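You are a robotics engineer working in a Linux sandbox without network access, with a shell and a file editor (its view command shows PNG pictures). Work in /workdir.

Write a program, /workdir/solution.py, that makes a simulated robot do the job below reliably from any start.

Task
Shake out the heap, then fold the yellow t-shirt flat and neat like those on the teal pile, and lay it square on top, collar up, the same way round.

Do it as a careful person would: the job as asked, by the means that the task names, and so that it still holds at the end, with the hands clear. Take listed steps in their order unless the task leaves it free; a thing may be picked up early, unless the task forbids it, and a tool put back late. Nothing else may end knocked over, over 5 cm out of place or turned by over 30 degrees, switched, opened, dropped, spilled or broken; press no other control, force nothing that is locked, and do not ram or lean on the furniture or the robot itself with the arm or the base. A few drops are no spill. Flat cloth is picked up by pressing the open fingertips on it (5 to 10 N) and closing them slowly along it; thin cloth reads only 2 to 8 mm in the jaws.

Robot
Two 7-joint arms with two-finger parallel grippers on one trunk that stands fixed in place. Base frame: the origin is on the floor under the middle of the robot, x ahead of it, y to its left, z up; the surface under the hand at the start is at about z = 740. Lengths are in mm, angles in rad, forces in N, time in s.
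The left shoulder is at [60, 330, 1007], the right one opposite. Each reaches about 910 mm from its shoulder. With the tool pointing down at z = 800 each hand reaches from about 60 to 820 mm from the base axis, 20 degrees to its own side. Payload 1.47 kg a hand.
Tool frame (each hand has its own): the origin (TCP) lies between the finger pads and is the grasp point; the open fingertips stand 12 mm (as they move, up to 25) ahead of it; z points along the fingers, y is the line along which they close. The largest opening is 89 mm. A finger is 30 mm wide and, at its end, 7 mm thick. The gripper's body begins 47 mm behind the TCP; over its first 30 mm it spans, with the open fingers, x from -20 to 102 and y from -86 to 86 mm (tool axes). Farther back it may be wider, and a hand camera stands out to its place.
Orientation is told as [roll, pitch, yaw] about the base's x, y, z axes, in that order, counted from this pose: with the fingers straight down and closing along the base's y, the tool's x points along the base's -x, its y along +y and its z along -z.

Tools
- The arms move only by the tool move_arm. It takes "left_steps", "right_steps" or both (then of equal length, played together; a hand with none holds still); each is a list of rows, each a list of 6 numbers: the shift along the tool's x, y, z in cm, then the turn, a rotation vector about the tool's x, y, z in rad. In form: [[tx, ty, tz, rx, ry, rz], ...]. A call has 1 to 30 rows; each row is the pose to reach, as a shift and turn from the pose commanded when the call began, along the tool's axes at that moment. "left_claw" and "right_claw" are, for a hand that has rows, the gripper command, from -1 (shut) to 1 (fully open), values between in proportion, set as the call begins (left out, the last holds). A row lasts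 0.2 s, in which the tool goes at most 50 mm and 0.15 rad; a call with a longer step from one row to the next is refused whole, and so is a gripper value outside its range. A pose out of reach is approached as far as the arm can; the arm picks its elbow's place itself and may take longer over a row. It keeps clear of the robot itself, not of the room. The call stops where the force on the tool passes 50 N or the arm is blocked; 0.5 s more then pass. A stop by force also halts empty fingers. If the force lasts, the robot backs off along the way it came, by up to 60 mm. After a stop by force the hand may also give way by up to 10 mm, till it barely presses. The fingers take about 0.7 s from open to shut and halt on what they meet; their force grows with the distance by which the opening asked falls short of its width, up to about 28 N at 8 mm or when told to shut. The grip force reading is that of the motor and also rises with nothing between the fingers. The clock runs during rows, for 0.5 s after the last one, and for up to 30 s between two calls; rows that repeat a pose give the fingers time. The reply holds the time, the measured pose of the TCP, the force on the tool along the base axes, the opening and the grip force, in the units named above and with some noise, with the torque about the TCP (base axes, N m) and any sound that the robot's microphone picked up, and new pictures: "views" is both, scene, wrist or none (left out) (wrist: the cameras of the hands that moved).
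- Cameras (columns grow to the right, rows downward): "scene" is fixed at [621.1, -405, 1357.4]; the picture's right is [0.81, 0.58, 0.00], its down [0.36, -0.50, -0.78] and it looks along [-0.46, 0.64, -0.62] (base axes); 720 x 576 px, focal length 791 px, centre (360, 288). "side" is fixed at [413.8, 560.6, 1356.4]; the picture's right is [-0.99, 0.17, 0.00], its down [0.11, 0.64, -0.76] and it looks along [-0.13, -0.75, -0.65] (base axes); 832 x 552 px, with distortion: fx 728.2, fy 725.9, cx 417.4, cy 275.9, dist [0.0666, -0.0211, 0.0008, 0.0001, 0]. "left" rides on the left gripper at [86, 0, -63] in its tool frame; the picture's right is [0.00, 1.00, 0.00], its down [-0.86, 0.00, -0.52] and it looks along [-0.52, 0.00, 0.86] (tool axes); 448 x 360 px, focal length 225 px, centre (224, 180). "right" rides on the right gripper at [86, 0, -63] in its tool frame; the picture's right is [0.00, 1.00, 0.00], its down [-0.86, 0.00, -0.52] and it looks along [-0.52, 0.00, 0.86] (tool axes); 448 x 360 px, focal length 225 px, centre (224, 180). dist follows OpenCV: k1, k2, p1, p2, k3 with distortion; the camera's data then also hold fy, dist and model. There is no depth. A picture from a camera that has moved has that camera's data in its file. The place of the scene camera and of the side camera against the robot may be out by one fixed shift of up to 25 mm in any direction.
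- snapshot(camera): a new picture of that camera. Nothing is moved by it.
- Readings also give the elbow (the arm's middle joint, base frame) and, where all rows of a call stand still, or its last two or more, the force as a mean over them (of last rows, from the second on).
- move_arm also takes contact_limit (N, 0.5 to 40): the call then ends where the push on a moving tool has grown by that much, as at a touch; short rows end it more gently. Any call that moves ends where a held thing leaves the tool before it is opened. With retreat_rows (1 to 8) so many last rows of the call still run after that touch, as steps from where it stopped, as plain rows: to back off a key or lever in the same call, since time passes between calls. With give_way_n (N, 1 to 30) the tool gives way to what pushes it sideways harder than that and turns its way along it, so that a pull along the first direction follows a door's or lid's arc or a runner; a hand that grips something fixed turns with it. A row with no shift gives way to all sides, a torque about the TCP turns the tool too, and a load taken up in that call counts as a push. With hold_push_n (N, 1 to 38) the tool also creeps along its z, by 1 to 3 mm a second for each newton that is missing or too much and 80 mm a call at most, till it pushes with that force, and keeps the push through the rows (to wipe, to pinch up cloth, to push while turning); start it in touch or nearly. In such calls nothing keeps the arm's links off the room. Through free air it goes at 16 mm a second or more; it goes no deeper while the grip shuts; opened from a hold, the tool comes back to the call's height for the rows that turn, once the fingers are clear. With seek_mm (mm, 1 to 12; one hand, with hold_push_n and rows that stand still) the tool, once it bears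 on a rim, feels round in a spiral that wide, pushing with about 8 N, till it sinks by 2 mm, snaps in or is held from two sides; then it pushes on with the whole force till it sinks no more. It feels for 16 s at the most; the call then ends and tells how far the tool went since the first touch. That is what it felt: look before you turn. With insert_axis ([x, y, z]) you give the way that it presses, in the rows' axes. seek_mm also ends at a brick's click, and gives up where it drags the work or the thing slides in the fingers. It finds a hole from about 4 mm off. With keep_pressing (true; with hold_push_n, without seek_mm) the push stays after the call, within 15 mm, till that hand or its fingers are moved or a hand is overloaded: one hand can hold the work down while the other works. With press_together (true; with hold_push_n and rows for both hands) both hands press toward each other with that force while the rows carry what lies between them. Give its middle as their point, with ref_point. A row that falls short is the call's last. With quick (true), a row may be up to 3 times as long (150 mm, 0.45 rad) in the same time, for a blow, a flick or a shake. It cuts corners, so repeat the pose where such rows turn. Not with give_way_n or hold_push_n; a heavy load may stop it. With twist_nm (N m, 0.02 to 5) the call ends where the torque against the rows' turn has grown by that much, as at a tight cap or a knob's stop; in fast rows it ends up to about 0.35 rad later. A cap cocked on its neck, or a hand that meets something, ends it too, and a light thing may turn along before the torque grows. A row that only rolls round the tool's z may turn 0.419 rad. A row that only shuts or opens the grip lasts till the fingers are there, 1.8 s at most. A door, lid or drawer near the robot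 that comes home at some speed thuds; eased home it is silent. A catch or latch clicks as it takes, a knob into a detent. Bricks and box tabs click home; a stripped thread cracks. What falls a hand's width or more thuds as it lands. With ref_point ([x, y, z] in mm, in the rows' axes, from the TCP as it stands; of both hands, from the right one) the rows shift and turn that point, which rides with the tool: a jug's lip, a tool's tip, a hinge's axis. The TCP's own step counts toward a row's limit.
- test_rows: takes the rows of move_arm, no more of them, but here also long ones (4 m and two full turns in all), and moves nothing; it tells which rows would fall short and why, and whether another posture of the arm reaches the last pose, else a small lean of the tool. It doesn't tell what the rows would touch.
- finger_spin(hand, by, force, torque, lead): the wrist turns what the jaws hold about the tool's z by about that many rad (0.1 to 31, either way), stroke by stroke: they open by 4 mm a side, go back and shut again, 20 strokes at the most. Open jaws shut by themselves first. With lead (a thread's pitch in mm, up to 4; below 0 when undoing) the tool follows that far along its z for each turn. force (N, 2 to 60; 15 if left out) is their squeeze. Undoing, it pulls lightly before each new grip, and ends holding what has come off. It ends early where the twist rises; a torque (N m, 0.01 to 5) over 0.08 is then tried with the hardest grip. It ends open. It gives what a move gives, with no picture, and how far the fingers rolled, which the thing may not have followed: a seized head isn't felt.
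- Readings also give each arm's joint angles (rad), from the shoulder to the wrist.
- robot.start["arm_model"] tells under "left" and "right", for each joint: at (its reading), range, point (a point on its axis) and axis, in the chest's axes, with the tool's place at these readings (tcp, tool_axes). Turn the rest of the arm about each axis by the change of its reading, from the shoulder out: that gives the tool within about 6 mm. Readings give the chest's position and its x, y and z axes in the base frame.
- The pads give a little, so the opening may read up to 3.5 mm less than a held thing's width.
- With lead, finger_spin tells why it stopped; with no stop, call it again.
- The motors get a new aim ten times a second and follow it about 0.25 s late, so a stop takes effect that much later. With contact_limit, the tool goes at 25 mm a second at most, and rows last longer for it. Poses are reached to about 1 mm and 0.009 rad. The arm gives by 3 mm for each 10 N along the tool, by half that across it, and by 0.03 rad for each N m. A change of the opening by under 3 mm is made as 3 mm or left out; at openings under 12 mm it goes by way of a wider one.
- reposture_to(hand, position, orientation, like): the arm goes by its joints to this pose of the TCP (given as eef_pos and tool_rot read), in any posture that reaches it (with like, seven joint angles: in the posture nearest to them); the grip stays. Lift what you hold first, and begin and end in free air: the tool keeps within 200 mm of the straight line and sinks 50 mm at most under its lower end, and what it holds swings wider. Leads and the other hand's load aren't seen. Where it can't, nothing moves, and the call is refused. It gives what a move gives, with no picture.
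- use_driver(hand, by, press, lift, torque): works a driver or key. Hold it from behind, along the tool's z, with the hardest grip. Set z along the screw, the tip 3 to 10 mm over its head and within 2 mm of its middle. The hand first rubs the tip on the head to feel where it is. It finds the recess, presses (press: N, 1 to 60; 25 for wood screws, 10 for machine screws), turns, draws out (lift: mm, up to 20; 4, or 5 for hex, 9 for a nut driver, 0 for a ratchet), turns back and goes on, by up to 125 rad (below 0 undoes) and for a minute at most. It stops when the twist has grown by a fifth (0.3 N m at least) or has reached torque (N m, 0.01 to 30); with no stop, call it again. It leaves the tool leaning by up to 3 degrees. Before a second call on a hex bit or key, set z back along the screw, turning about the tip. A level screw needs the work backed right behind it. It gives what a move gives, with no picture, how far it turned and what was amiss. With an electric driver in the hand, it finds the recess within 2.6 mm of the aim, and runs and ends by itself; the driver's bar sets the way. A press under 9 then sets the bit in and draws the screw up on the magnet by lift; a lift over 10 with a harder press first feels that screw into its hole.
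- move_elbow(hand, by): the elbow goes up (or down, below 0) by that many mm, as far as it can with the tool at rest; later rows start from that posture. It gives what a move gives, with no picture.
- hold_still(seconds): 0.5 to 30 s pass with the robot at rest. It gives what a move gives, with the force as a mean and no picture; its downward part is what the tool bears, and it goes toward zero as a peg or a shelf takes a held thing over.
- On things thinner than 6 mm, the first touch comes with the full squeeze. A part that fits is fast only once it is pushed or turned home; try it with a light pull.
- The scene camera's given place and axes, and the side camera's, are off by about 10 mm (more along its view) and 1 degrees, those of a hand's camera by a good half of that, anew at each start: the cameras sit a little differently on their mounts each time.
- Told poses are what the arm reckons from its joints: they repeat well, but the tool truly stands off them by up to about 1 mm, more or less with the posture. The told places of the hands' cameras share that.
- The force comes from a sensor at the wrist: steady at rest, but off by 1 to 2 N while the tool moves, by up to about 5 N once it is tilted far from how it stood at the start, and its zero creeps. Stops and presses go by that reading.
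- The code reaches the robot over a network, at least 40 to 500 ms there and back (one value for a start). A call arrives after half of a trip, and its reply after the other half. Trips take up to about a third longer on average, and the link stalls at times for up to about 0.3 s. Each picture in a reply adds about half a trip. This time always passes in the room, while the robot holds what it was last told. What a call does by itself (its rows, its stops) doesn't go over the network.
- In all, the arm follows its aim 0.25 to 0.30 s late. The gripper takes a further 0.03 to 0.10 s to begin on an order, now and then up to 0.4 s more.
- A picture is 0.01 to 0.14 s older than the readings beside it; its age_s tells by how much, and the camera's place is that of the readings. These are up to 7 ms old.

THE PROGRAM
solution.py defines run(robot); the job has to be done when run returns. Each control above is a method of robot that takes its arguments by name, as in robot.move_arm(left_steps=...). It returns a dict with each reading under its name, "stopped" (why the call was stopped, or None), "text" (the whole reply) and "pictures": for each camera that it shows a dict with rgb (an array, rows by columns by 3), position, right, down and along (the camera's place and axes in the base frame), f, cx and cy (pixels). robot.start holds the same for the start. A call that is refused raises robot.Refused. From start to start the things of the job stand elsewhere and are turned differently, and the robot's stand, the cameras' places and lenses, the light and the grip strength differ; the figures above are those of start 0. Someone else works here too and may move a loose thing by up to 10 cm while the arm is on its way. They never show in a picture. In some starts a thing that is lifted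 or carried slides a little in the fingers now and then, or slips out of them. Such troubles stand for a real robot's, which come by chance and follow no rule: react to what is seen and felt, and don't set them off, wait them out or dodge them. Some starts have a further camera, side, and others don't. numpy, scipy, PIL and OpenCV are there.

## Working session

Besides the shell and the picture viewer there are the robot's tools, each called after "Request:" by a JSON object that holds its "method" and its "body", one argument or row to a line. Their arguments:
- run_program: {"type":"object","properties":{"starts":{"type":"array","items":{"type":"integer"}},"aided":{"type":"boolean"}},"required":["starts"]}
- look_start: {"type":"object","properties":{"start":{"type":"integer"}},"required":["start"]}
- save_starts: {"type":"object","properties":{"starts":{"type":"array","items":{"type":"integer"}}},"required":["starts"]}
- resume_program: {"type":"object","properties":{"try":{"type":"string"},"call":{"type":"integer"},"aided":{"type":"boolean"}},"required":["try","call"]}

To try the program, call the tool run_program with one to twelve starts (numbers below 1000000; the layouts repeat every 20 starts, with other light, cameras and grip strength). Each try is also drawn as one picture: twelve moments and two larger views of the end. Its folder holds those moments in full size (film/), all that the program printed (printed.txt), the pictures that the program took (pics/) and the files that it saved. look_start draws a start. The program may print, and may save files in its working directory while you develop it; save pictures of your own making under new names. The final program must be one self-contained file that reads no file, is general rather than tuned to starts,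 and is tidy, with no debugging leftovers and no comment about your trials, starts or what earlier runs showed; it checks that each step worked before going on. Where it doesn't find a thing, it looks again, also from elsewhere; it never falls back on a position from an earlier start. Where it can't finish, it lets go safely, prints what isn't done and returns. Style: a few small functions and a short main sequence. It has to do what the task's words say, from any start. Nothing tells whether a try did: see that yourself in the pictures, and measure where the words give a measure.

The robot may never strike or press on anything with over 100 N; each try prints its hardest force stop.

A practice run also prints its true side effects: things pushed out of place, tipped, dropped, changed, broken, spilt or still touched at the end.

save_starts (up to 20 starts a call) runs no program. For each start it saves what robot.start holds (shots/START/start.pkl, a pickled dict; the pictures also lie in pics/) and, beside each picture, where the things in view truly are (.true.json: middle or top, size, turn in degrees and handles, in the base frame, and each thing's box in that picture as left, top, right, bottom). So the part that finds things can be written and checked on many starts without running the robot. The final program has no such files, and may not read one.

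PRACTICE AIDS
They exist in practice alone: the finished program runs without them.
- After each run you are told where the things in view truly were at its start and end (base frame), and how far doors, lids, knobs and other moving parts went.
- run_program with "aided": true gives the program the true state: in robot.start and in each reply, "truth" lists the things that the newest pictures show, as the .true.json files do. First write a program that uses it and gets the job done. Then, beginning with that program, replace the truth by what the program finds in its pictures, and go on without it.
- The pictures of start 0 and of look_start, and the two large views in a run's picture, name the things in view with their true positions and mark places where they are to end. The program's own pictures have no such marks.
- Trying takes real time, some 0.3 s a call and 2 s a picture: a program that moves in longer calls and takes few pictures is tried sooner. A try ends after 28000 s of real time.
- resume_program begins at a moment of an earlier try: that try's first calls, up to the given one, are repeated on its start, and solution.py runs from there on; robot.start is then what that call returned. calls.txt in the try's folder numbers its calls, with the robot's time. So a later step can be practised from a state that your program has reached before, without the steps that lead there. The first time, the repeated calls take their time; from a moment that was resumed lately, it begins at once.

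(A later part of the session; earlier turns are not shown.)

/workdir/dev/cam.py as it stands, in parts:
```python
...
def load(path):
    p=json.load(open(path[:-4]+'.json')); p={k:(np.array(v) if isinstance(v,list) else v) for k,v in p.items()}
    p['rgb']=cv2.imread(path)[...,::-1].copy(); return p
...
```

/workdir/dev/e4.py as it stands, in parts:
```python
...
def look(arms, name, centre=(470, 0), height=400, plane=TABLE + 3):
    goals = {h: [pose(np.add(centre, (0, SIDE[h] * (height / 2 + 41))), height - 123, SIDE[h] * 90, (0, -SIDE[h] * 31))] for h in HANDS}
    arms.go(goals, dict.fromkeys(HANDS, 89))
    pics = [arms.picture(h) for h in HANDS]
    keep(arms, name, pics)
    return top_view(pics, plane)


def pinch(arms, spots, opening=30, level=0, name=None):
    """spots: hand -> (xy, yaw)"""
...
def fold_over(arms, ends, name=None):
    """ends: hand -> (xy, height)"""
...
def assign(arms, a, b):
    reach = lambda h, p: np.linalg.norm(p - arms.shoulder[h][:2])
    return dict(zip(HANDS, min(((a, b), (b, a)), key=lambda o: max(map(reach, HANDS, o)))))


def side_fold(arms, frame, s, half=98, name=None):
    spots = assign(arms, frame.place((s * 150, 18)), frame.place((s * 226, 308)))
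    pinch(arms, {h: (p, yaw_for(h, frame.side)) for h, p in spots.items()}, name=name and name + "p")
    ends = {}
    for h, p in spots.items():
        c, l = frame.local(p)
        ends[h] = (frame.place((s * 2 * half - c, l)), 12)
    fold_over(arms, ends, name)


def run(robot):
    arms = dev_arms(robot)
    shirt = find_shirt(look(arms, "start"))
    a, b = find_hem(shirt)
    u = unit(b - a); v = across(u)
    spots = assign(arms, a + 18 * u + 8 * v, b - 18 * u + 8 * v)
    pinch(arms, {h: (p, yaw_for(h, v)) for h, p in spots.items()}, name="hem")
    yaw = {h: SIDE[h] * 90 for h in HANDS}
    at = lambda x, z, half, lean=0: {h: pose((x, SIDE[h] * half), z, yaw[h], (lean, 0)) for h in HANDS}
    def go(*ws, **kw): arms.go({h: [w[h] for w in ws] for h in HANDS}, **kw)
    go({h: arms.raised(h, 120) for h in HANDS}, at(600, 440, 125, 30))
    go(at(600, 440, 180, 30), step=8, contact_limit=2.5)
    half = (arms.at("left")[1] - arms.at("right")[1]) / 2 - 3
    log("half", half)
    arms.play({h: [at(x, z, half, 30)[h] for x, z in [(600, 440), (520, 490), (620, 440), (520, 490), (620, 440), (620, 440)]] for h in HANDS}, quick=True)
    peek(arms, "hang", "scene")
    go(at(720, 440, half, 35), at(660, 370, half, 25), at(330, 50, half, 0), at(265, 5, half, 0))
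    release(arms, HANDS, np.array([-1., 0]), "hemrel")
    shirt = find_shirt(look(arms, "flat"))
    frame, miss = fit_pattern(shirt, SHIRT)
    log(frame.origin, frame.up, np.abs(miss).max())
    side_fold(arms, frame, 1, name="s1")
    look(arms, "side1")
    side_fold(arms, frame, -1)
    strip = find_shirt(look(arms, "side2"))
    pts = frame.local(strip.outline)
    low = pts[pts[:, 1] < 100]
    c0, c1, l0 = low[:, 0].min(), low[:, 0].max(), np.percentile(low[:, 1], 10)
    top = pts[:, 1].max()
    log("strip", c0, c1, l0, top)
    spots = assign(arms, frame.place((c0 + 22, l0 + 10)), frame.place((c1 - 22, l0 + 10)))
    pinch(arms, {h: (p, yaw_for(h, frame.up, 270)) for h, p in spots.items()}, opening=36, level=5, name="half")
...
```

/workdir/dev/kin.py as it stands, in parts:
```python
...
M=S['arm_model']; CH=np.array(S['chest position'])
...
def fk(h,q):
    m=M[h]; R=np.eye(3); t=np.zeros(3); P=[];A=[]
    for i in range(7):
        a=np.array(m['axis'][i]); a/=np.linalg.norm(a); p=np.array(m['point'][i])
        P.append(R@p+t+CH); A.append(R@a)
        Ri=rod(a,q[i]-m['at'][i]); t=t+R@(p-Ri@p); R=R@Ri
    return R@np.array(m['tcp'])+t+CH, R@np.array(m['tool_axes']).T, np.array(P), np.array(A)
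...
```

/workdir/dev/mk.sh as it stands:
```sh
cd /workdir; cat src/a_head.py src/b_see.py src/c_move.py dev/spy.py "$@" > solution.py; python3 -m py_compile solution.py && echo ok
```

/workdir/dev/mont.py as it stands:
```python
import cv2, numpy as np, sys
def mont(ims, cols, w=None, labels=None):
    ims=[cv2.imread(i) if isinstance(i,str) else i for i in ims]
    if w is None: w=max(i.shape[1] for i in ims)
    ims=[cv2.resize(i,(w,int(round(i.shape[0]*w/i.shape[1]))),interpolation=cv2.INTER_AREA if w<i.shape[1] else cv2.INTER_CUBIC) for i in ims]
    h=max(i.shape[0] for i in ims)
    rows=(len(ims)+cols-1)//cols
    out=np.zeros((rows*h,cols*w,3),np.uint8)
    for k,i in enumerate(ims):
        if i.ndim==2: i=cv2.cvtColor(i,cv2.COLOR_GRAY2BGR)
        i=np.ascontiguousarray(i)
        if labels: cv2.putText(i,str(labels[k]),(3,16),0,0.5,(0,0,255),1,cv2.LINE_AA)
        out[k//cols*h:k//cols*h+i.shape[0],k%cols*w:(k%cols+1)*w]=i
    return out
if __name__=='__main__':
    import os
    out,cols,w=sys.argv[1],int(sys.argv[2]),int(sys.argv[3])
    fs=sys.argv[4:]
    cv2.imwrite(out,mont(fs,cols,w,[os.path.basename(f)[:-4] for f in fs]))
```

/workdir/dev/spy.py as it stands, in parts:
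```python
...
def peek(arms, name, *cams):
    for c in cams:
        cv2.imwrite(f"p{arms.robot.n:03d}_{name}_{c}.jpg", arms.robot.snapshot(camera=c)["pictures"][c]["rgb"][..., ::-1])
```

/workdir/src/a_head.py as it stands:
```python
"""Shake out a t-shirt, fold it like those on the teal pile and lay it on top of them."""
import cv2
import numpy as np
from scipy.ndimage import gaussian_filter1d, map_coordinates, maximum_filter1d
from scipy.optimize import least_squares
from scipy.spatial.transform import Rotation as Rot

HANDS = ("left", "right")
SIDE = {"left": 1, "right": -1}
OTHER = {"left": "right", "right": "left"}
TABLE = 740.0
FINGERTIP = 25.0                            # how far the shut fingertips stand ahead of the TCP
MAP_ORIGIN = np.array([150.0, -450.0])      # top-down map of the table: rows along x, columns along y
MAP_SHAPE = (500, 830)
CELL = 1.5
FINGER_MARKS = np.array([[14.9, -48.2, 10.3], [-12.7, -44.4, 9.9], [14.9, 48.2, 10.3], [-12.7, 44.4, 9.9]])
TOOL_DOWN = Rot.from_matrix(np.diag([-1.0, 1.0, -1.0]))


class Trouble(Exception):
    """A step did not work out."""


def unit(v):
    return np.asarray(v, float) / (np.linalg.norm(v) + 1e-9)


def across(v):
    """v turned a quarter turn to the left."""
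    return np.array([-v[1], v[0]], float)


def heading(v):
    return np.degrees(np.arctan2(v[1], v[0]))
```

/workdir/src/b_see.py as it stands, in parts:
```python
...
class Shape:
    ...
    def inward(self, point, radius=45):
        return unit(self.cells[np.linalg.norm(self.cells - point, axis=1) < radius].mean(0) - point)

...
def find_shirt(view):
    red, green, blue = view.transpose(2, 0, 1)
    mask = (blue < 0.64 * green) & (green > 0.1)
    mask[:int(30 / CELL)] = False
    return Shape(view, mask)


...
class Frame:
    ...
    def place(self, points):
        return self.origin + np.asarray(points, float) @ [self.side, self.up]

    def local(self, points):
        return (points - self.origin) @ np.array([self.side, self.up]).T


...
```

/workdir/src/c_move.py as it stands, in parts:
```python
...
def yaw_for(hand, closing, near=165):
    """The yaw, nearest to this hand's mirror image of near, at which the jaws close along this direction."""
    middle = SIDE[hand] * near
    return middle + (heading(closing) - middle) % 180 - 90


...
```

View /workdir/view/a.jpg

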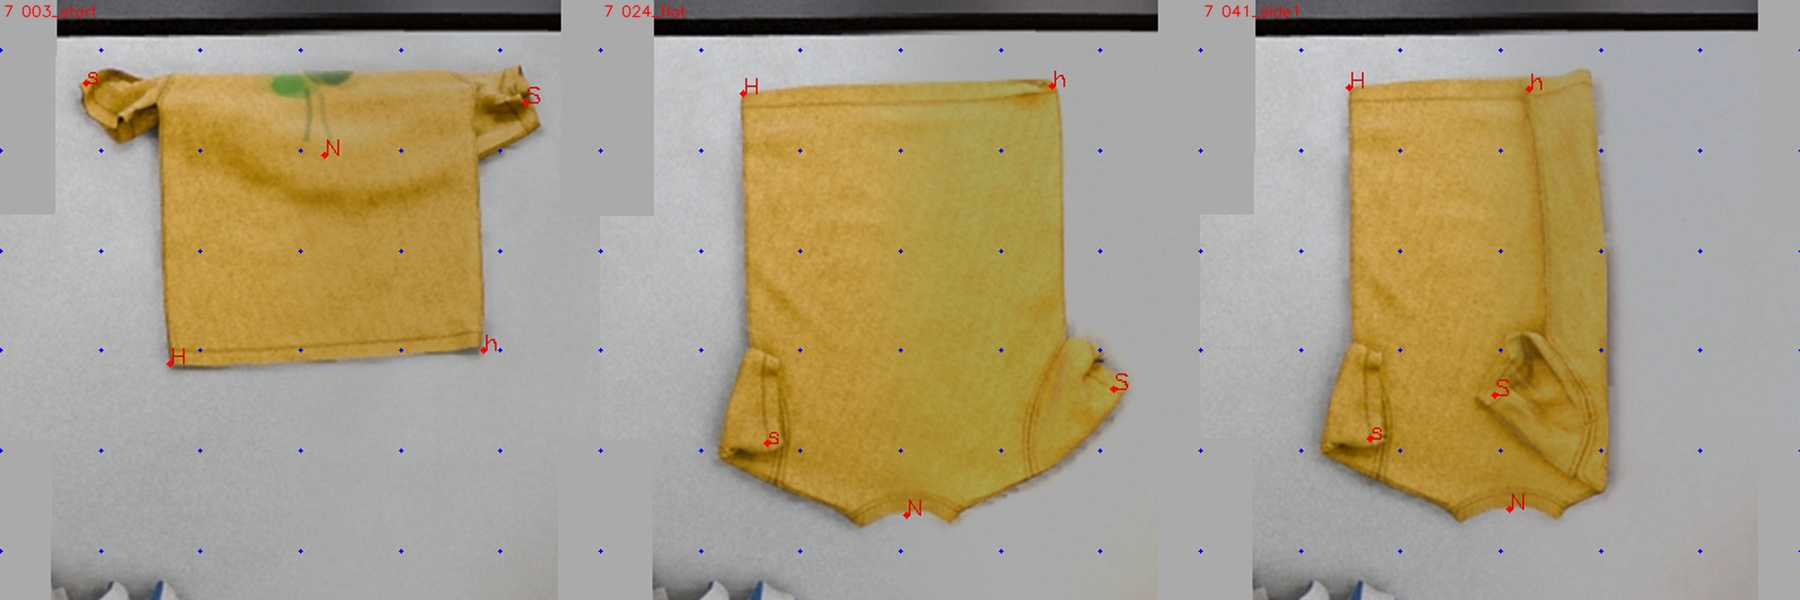

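View /workdir/view/b.jpg

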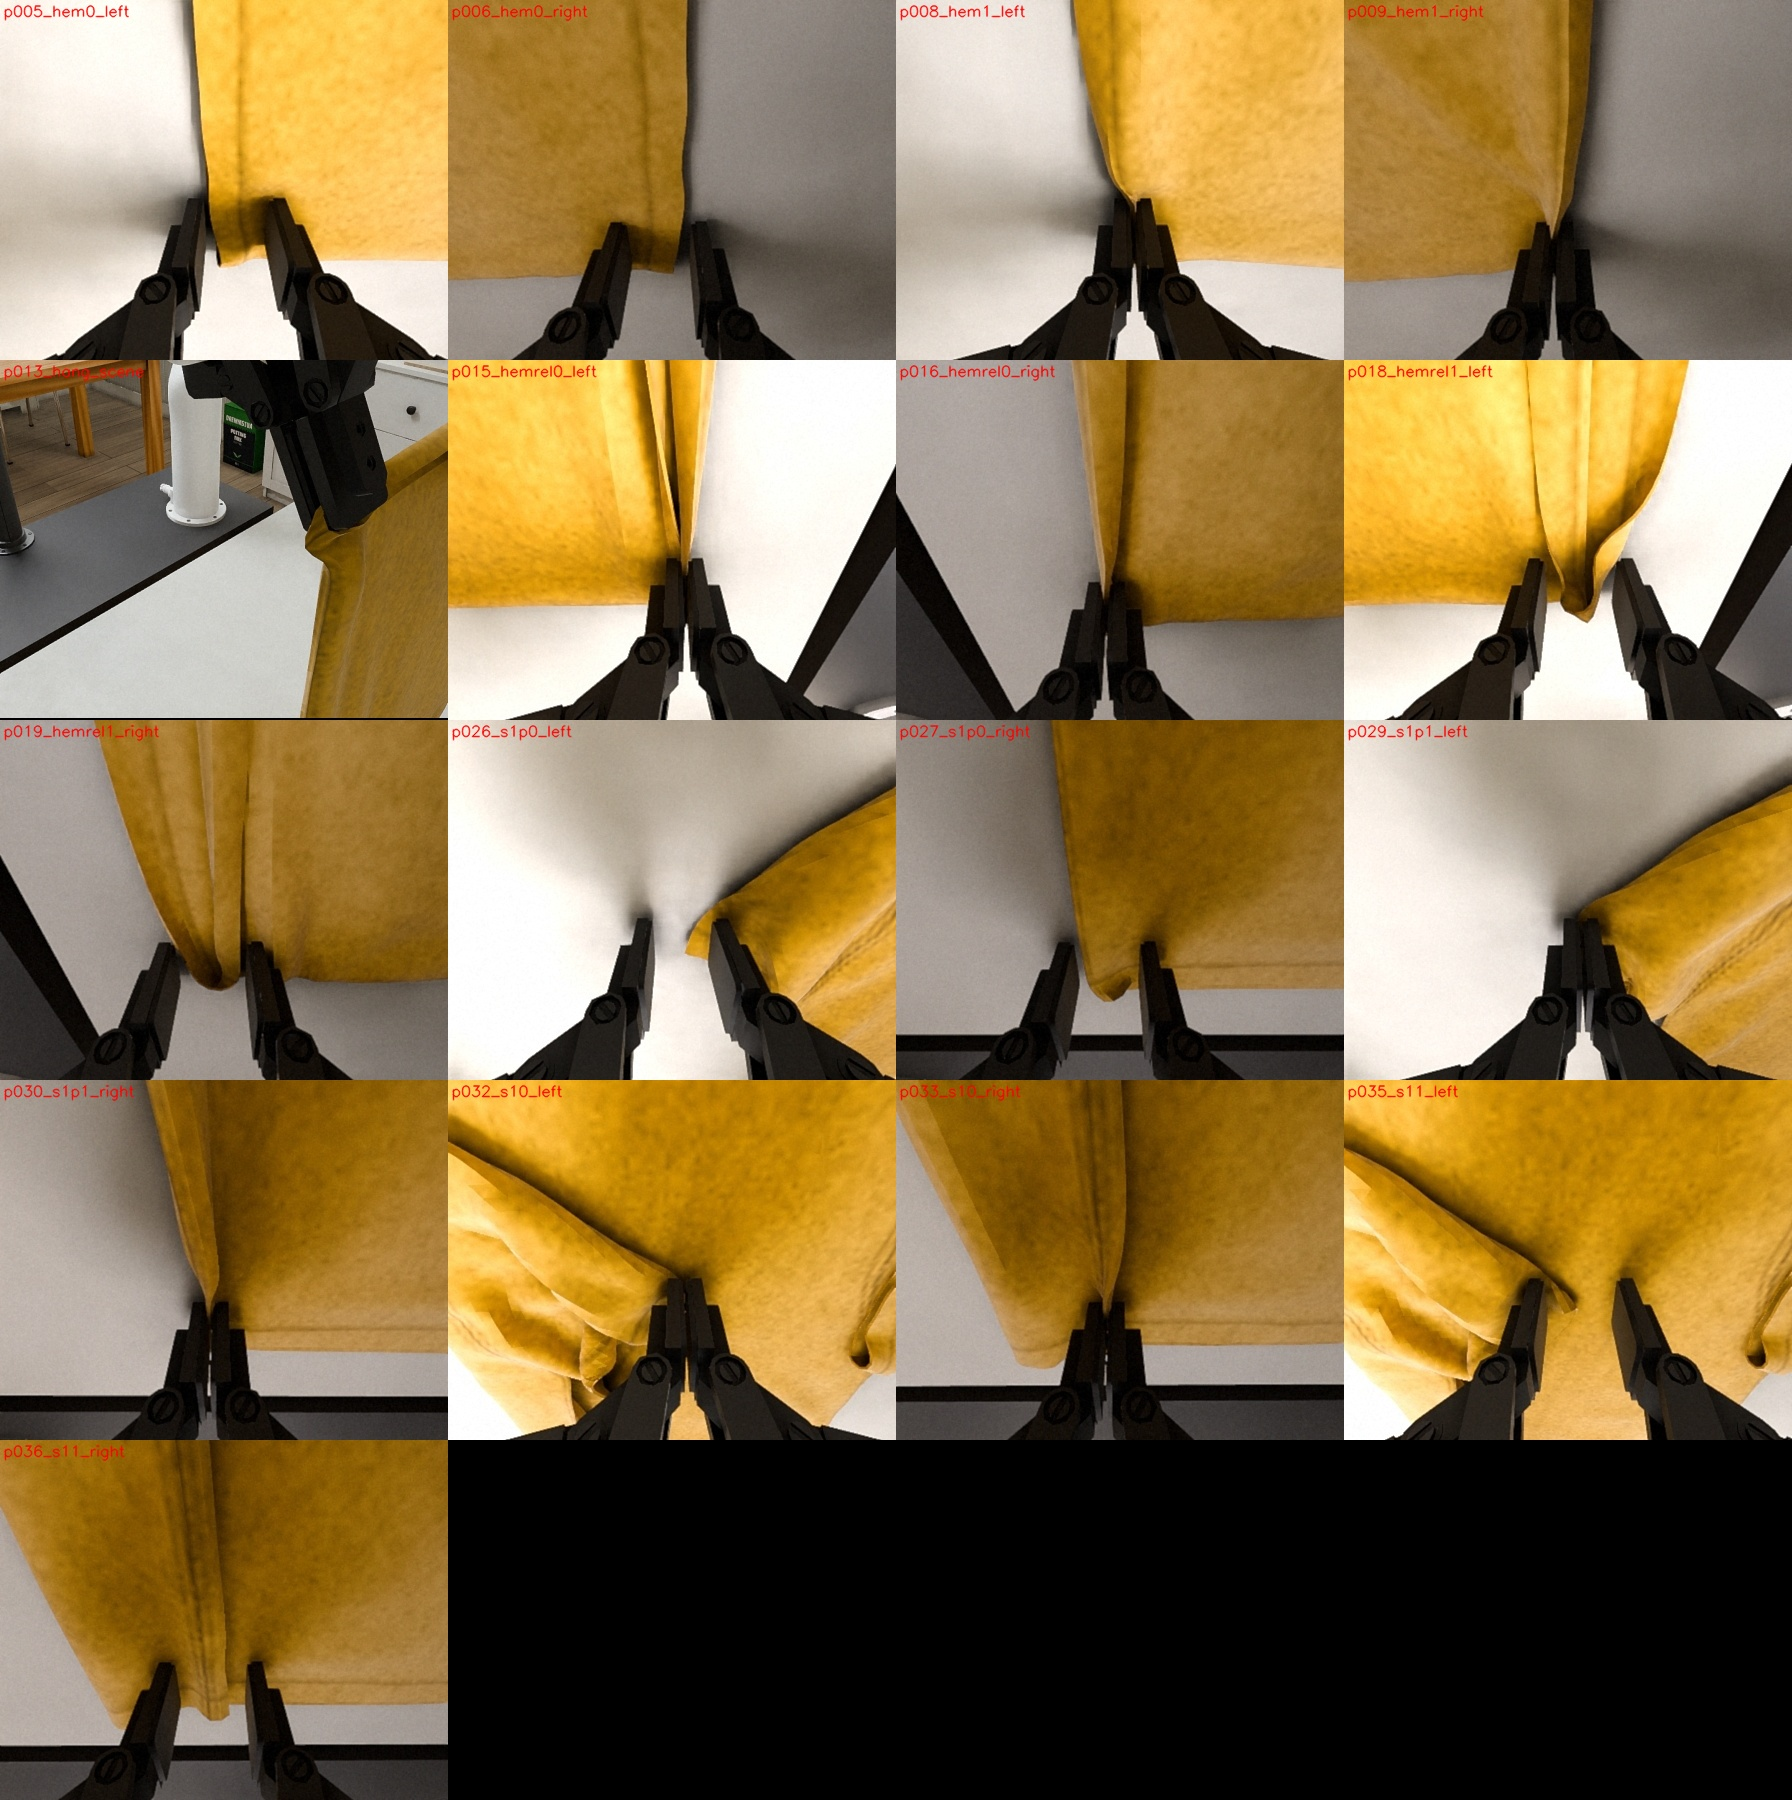

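```bash
cd /workdir; python3 - <<'E'
s=open('dev/e4.py').read()
a=s.index('def side_fold'); b=s.index('def run')
s=s[:a]+'''def side_fold(arms, shirt, frame, s, name=None):
    pts = frame.local(shirt.outline) * [s, 1]
    tip = pts[np.argmax(np.where(pts[:, 1] > 250, pts[:, 0] + 0.2 * pts[:, 1], 0))]
    corner = pts[np.argmax(pts[:, 0] - pts[:, 1])]
    tip = frame.place(tip * [s, 1])
    grips = [frame.place((corner + [-8, 18]) * [s, 1]), tip + 12 * shirt.inward(tip, 30)]
    spots = assign(arms, *grips)
    pinch(arms, {h: (p, yaw_for(h, frame.side)) for h, p in spots.items()}, name=name and name + "p")
    ends = {}
    for h, p in spots.items():
        c, l = frame.local(p)
        ends[h] = (frame.place((s * 2 * (102 if l < 100 else 96) - c, l)), 12)
    fold_over(arms, ends, name)


'''+s[b:]
s=s.replace('''    side_fold(arms, frame, 1, name="s1")
    look(arms, "side1")
    side_fold(arms, frame, -1)''','''    side_fold(arms, shirt, frame, 1)
    shirt = find_shirt(look(arms, "side1"))
    side_fold(arms, shirt, frame, -1)''').replace(', name="hem")',')').replace(', "hemrel")',')').replace('''    peek(arms, "hang", "scene")\n''','')
open('dev/e4.py','w').write(s)
E
sh dev/mk.sh dev/e4.py; tail -3 runs/007_start7/calls.txt
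```

```text
ok
71 125.3 s move_arm
72 126.9 s move_arm
73 129.0 s move_arm
```

Request:
{"method": "resume_program", "body": {
  "try": "004_start7",
  "call": 29,
  "aided": true
}}

```text
start 7: the program ran to its end; ended at 202 s after 72 calls; force stops 0; side effects: none; picture: runs/008_start7/film.png
truly, at the start (base frame, mm): yellow t-shirt middle [423.0, 59.0, 772.0], its own corners (two of the hem, then the upper outer ends) [[344.0, 55.0, 741.0], [416.0, 64.0, 741.0], [472.0, -39.0, 741.0], [368.0, 136.0, 741.0]], the middle of its top edge [507.0, 37.0, 745.0], 20% lying open; folded teal t-shirt middle [401.0, 538.0, 771.0], turned -81.0 degrees; folded teal t-shirt middle [412.0, 549.0, 750.0], turned -84.0 degrees
truly, at the end (base frame, mm): yellow t-shirt middle [422.0, 542.0, 799.0], its own corners (two of the hem, then the upper outer ends) [[507.0, 599.0, 784.0], [501.0, 486.0, 789.0], [524.0, 510.0, 799.0], [506.0, 638.0, 749.0]], the middle of its top edge [489.0, 535.0, 783.0], 29% lying open; folded teal t-shirt middle [401.0, 538.0, 771.0], turned -81.0 degrees; folded teal t-shirt middle [412.0, 549.0, 750.0], turned -84.0 degrees
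```

```bash
cd /workdir; cat runs/008_start7/log.txt | cut -c1-200 | tail -42; python3 dev/kv.py 008 '*' 4 480; python3 dev/mont.py view/b.jpg 5 380 runs/008_start7/p*.jpg
```

```text
#13 go/call/<genexpr> t=97.8 wall=166 l:[ 470  240 1043] w88.8 F[0 0 0] r:[ 471 -240 1041] w88.3 F[-1  0 -1]
#15 keep flat own [[246, -151, 753], [246, 157, 751], [530, 188, 741], [592, -107, 762]] neck [667.0, 2.0, 743.0] open 0.91 top 770.0
[241.13373624   3.87212389] [ 0.99997684 -0.00680514] 79.193954
#16 go/call/<genexpr> t=102.5 wall=176 l:[542 184 773] w30.0 F[0 0 0] r:[257 145 776] w30.5 F[0 0 0]
#17 pinch/call/<genexpr> t=104.6 wall=194 l:[543 183 768] w30.5 F[ 0 -1  7] r:[259 146 767] w27.1 F[ 0 -1  8]
#18 stay/call/<genexpr> t=111.0 wall=254 l:[543 183 769] w4.3 F[ 0 -1  7] r:[259 147 767] w5.3 F[ 0 -1  7]
#19 go/call/<genexpr> t=113.7 wall=278 l:[541  12 774] w4.3 F[-1  1  3] r:[257  66 774] w2.9 F[0 1 2]
#20 stay/call/<genexpr> t=115.0 wall=290 l:[540  12 773] w34.3 F[ 0 -1  2] r:[258  65 773] w34.1 F[0 0 1]
#21 go/call/<genexpr> t=117.8 wall=304 l:[541 -27 842] w34.3 F[0 0 0] r:[258  25 843] w34.1 F[0 0 0]
#22 go/call/<genexpr> t=121.1 wall=309 l:[ 470  241 1042] w88.8 F[0 0 0] r:[ 471 -240 1041] w88.8 F[-1  1 -1]
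#24 keep side1 own [[245, -150, 753], [248, 42, 759], [524, -3, 754], [587, -98, 761]] neck [663.0, 5.0, 744.0] open 0.68 top 776.0
#25 go/call/<genexpr> t=126.3 wall=319 l:[ 263 -142  773] w29.5 F[0 0 0] r:[ 602 -151  774] w29.5 F[0 0 0]
#26 pinch/call/<genexpr> t=127.8 wall=329 l:[ 263 -143  767] w30.0 F[-1  0  8] r:[ 602 -149  768] w30.0 F[-1  1  7]
#27 stay/call/<genexpr> t=129.8 wall=349 l:[ 264 -142  767] w2.4 F[0 1 6] r:[ 603 -148  768] w3.6 F[0 2 7]
#28 go/call/<genexpr> t=131.9 wall=374 l:[261 -56 774] w2.4 F[0 0 1] r:[603 -40 773] w3.6 F[-1  0  1]
#29 stay/call/<genexpr> t=133.4 wall=386 l:[261 -56 774] w33.6 F[0 0 0] r:[603 -41 772] w34.3 F[0 0 0]
#30 go/call/<genexpr> t=135.3 wall=401 l:[261 -15 844] w33.6 F[0 0 0] r:[602   0 842] w34.3 F[0 0 0]
#31 go/call/<genexpr> t=138.8 wall=406 l:[ 470  240 1041] w88.8 F[0 0 0] r:[ 470 -242 1043] w88.8 F[0 0 0]
#33 keep side2 own [[241, -39, 755], [247, 38, 760], [523, 1, 753], [592, -57, 745]] neck [660.0, 9.0, 743.0] open 0.54 top 777.0
strip -103.46132844118291 80.80154353953371 -7.427810531450991 430.48240346041047
#34 go/call/<genexpr> t=145.6 wall=418 l:[244  64 779] w35.5 F[0 0 0] r:[244 -77 779] w35.5 F[ 0  0 -1]
#35 pinch/call/<genexpr> t=147.1 wall=429 l:[244  63 769] w36.0 F[0 1 7] r:[244 -76 768] w36.0 F[ 0 -2  7]
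#38 stay/call/<genexpr> t=149.6 wall=450 l:[245  62 769] w3.1 F[ 1 -1  6] r:[245 -74 768] w2.9 F[ 1 -1  8]
#41 go/call/<genexpr> t=155.1 wall=492 l:[642  61 779] w3.1 F[0 0 0] r:[642 -81 779] w2.4 F[0 0 1]
#44 stay/call/<genexpr> t=156.9 wall=510 l:[642  62 780] w34.1 F[ 0 -1  0] r:[642 -81 779] w33.6 F[0 0 0]
#47 go/call/<genexpr> t=159.6 wall=531 l:[682  61 850] w34.1 F[0 0 0] r:[681 -81 850] w33.6 F[0 0 0]
#48 go/call/<genexpr> t=165.1 wall=536 l:[ 470  241 1043] w88.8 F[ 0 -1  0] r:[ 470 -241 1042] w88.8 F[-1  0 -1]
#50 keep half own [[661, -44, 755], [650, 36, 752], [524, 1, 756], [596, -62, 744]] neck [660.0, 15.0, 743.0] open 0.29 top 787.0
pack [-110.27043072  208.44498773] [ 94.36777819 429.57887785]
#51 go/call/<genexpr> t=168.2 wall=541 l:[ 411  561 1024] w88.8 F[0 0 0] r:[ 400 -300 1016] w88.8 F[0 0 0]
#52 keep pile own [[661, -44, 755], [650, 36, 752], [524, 1, 756], [596, -62, 744]] neck [660.0, 15.0, 743.0] open 0.29 top 787.0
#53 go/call/<genexpr> t=172.4 wall=549 l:[469  -7 789] w55.9 F[0 0 0] r:[ 400 -300 1016] w88.8 F[0 0 0]
#54 pinch/call/<genexpr> t=173.9 wall=561 l:[468  -6 772] w55.9 F[0 0 1] r:[ 400 -300 1016] w88.8 F[0 0 0]
#56 stay/call/<genexpr> t=176.7 wall=592 l:[469  -7 770] w3.6 F[-1  1  7] r:[ 400 -300 1016] w88.8 F[0 0 0]
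yaws 89.61009114319614 279.0
#58 go/call/<genexpr> t=180.2 wall=629 l:[ 640  -10 1041] w3.6 F[0 0 0] r:[ 400 -300 1016] w88.8 F[0 0 0]
#62 go/call/<genexpr> t=186.8 wall=677 l:[ 549  561 1041] w3.1 F[0 0 0] r:[ 400 -300 1016] w88.8 F[0 0 0]
#66 go/call/<genexpr> t=191.6 wall=713 l:[306 523 820] w3.6 F[ 1 -1  1] r:[ 400 -300 1016] w88.8 F[0 0 0]
#68 stay/call/<genexpr> t=193.6 wall=726 l:[305 522 819] w49.7 F[0 0 0] r:[ 400 -300 1016] w88.8 F[0 0 0]
#70 go/call/<genexpr> t=195.8 wall=740 l:[266 516 889] w49.7 F[0 0 0] r:[ 400 -300 1016] w88.8 F[0 0 0]
#71 go/call/<genexpr> t=201.7 wall=745 l:[402 579 995] w88.8 F[0 0 0] r:[ 400 -300 1016] w88.8 F[0 0 0]
#72 keep end own [[507, 599, 784], [501, 486, 789], [524, 510, 799], [506, 638, 749]] neck [489.0, 535.0, 783.0] open 0.29 top 839.0
```

View /workdir/view/a.jpg

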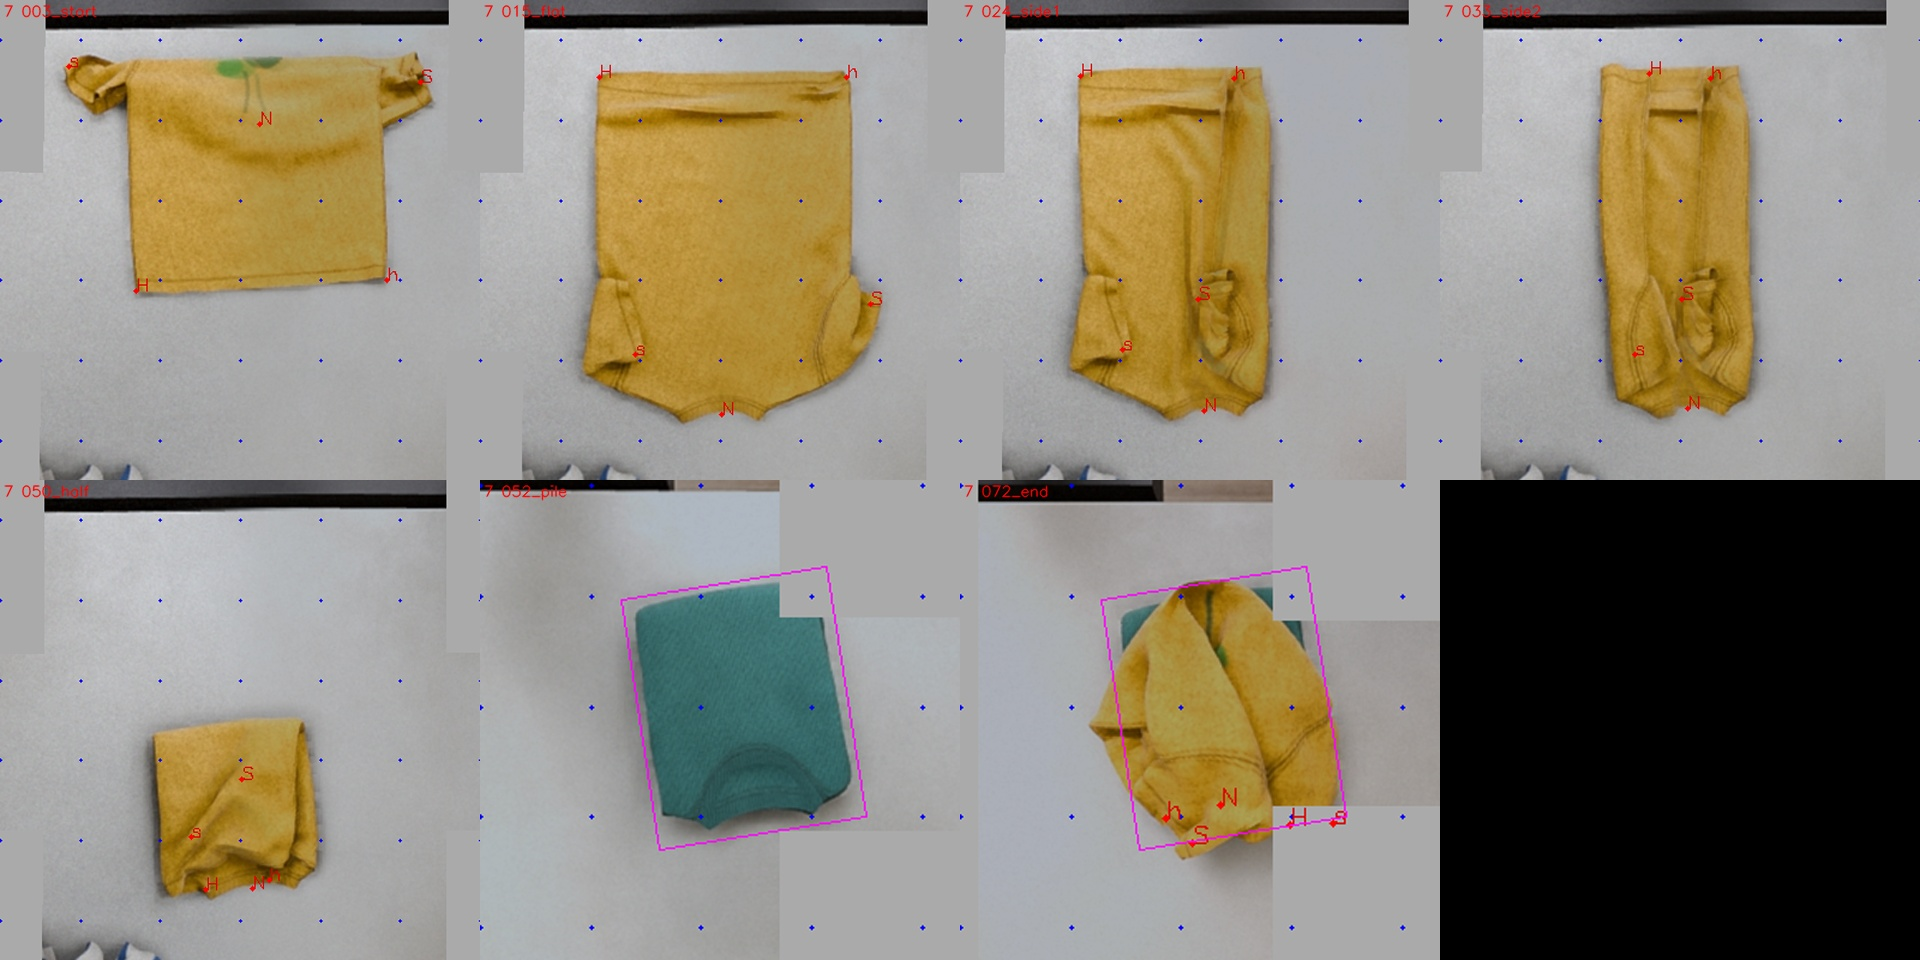

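View /workdir/view/b.jpg

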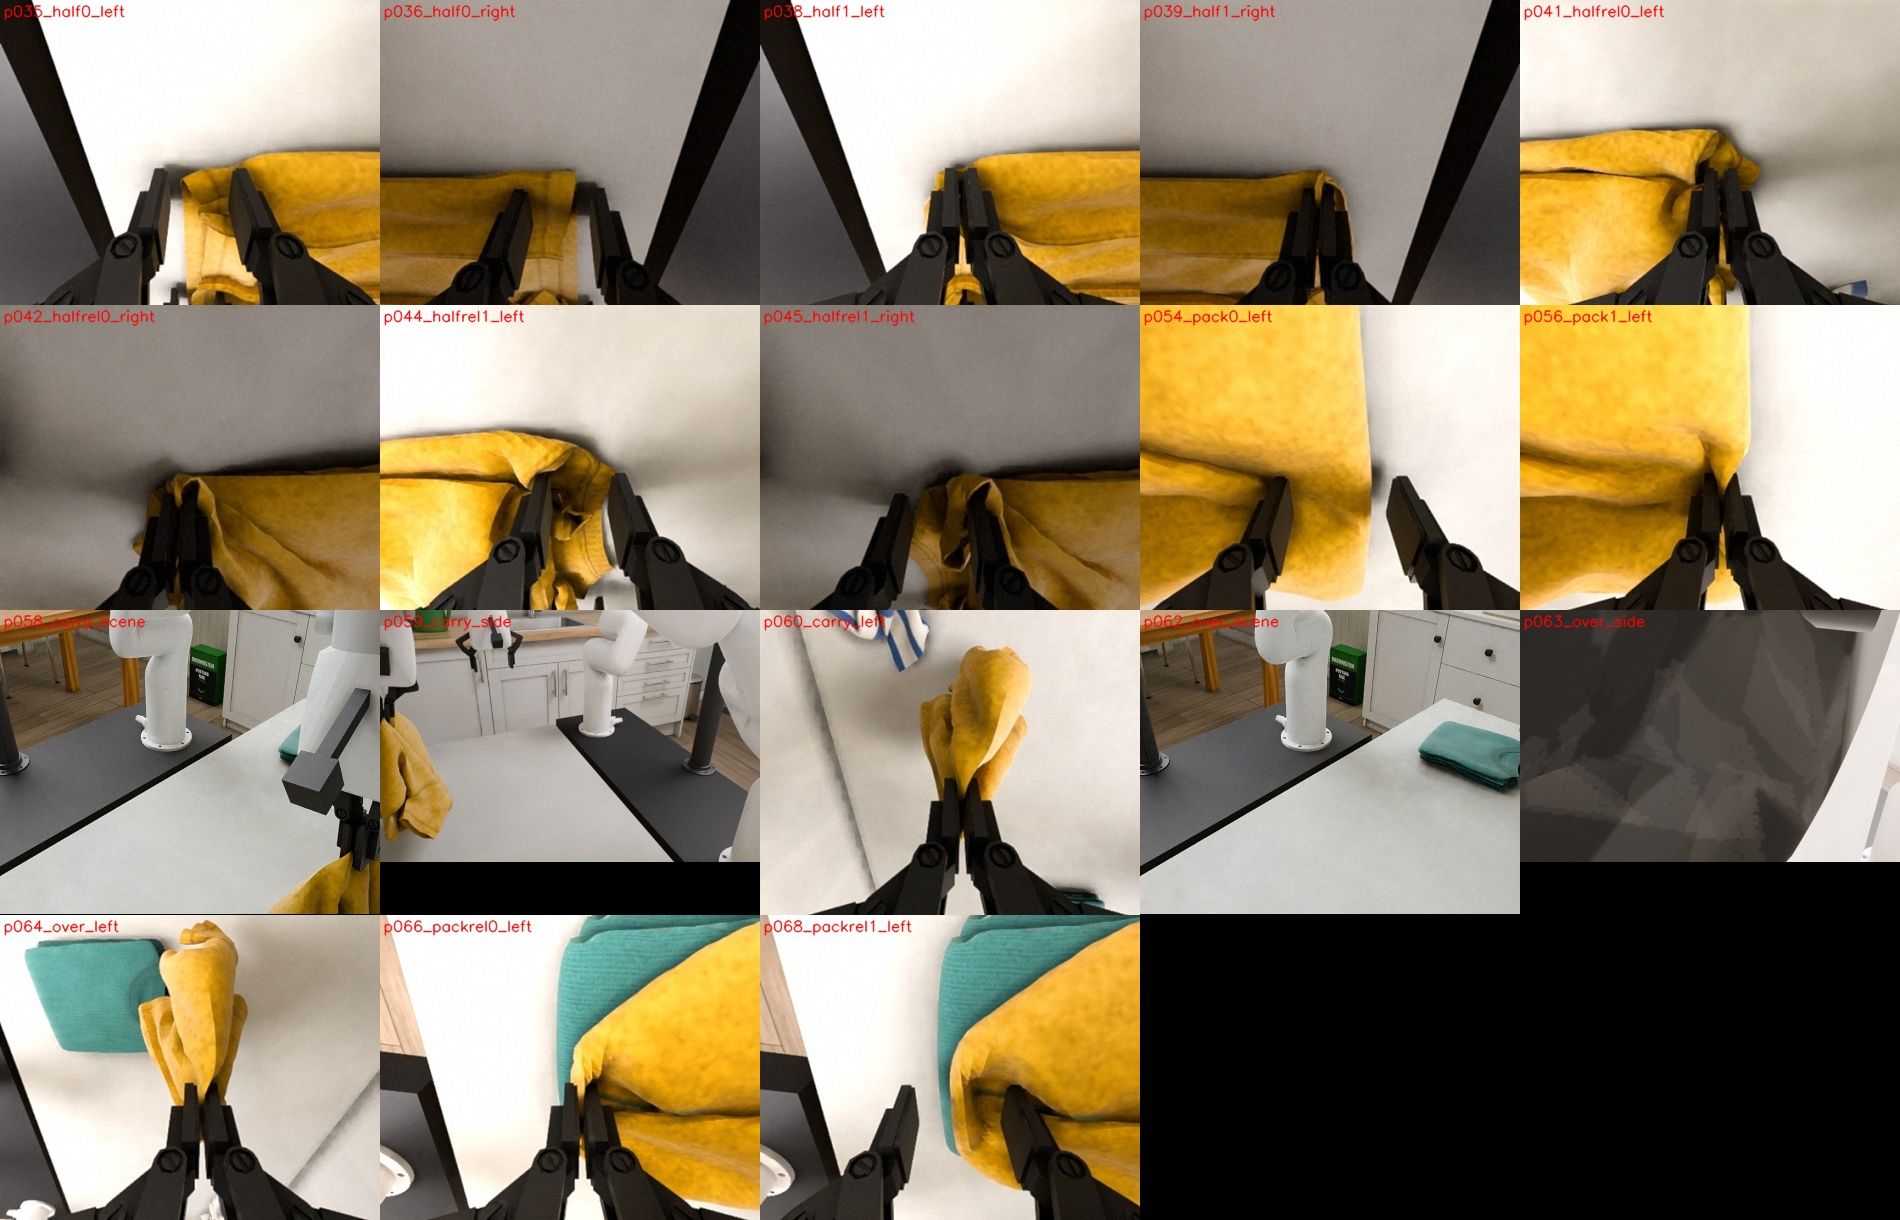

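```bash
cd /workdir; python3 - <<'E'
import json,glob,numpy as np,sys
sys.path.insert(0,'dev')
from kin import *
for i in range(20):
    ts=[t for f in glob.glob(f'shots/{i}/pics/*.true.json') for t in json.load(open(f))['things'] if 'teal' in t['name'] and t['centre'][2]>760]
    if not ts: print(i,'none'); continue
    t=ts[0]; c=np.array(t['centre'][:2]); a=np.radians(t['yaw']+90); u=np.array([np.cos(a),np.sin(a)]); s=np.array([-u[1],u[0]])
    S=np.array([60,-330])
    print(i,c,t['yaw']+90,t['size'],'fold corner',round(np.linalg.norm(c-100*u-80*s-S)),'collar corner',round(np.linalg.norm(c+110*u-80*s-S)))
# max reach
from scipy.optimize import minimize
r=minimize(lambda q:-np.linalg.norm(fk('right',q)[0]-[60,-330,1007.3]),[1,1.5,0,.1,0,2.8,0],bounds=M['right']['range']); print(r.fun,r.x)
E
grep -h -i "stretched\|own body\|robot's" runs/004_*/log.txt | cut -c1-260 | sort | uniq | head -8
```

```text
0 [425. 508.] -10.0 [189.0, 229.0, 21.0] fold corner 817 collar corner 871
1 [416. 542.] -6.0 [189.0, 229.0, 21.0] fold corner 840 collar corner 905
2 [380. 544.] -15.0 [189.0, 229.0, 21.0] fold corner 847 collar corner 869
3 none
4 none
5 [380. 536.] -8.0 [189.0, 229.0, 21.0] fold corner 828 collar corner 877
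6 [432. 484.] 18.0 [189.0, 229.0, 21.0] fold corner 769 collar corner 920
7 [401. 538.] 9.0 [189.0, 229.0, 21.0] fold corner 814 collar corner 929
8 [437. 517.] 20.0 [189.0, 229.0, 21.0] fold corner 800 collar corner 956
9 none
10 [427. 480.] -18.0 [189.0, 229.0, 21.0] fold corner 804 collar corner 830
11 [438. 480.] 3.0 [189.0, 229.0, 21.0] fold corner 778 collar corner 885
12 [423. 522.] -1.0 [189.0, 229.0, 21.0] fold corner 817 collar corner 903
13 [430. 481.] 20.0 [189.0, 229.0, 21.0] fold corner 764 collar corner 921
14 none
15 none
16 [420. 537.] 3.0 [189.0, 229.0, 21.0] fold corner 825 collar corner 924
17 [422. 544.] -15.0 [189.0, 229.0, 21.0] fold corner 858 collar corner 889
18 [431. 557.] -7.0 [189.0, 229.0, 21.0] fold corner 861 collar corner 923
19 [436. 479.] 20.0 [189.0, 229.0, 21.0] fold corner 765 collar corner 923
-907.035853410322 [ 1.00000869e+00  1.50001250e+00  7.44622545e-04  3.99893578e-01
 -4.28916632e-04  7.57049254e-02 -2.38594371e-03]
      !left hand out of reach, approached as far as the arm can: row 14 (row 14: the arm would meet the robot's body; short by 13.0 mm and 0.0 rad) 
      !right hand out of reach, approached as far as the arm can: row 11 (row 11: the arm is stretched; short by 17.0 mm and 0.035 rad)
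      !right hand out of reach, approached as far as the arm can: row 11 (row 11: the arm is stretched; short by 18.0 mm and 0.017 rad)
      !right hand out of reach, approached as far as the arm can: row 11 (row 11: the arm is stretched; short by 18.0 mm and 0.035 rad)
      !right hand out of reach, approached as far as the arm can: row 11 (row 11: the arm is stretched; short by 19.0 mm and 0.035 rad)
      !right hand out of reach, approached as far as the arm can: row 11 (row 11: the arm is stretched; short by 20.0 mm and 0.035 rad)
      !right hand out of reach, approached as far as the arm can: row 11 (row 11: the arm is stretched; short by 20.0 mm and 0.035 rad) 
      !right hand out of reach, approached as far as the arm can: row 11 (row 11: the arm is stretched; short by 21.0 mm and 0.035 rad) 
```

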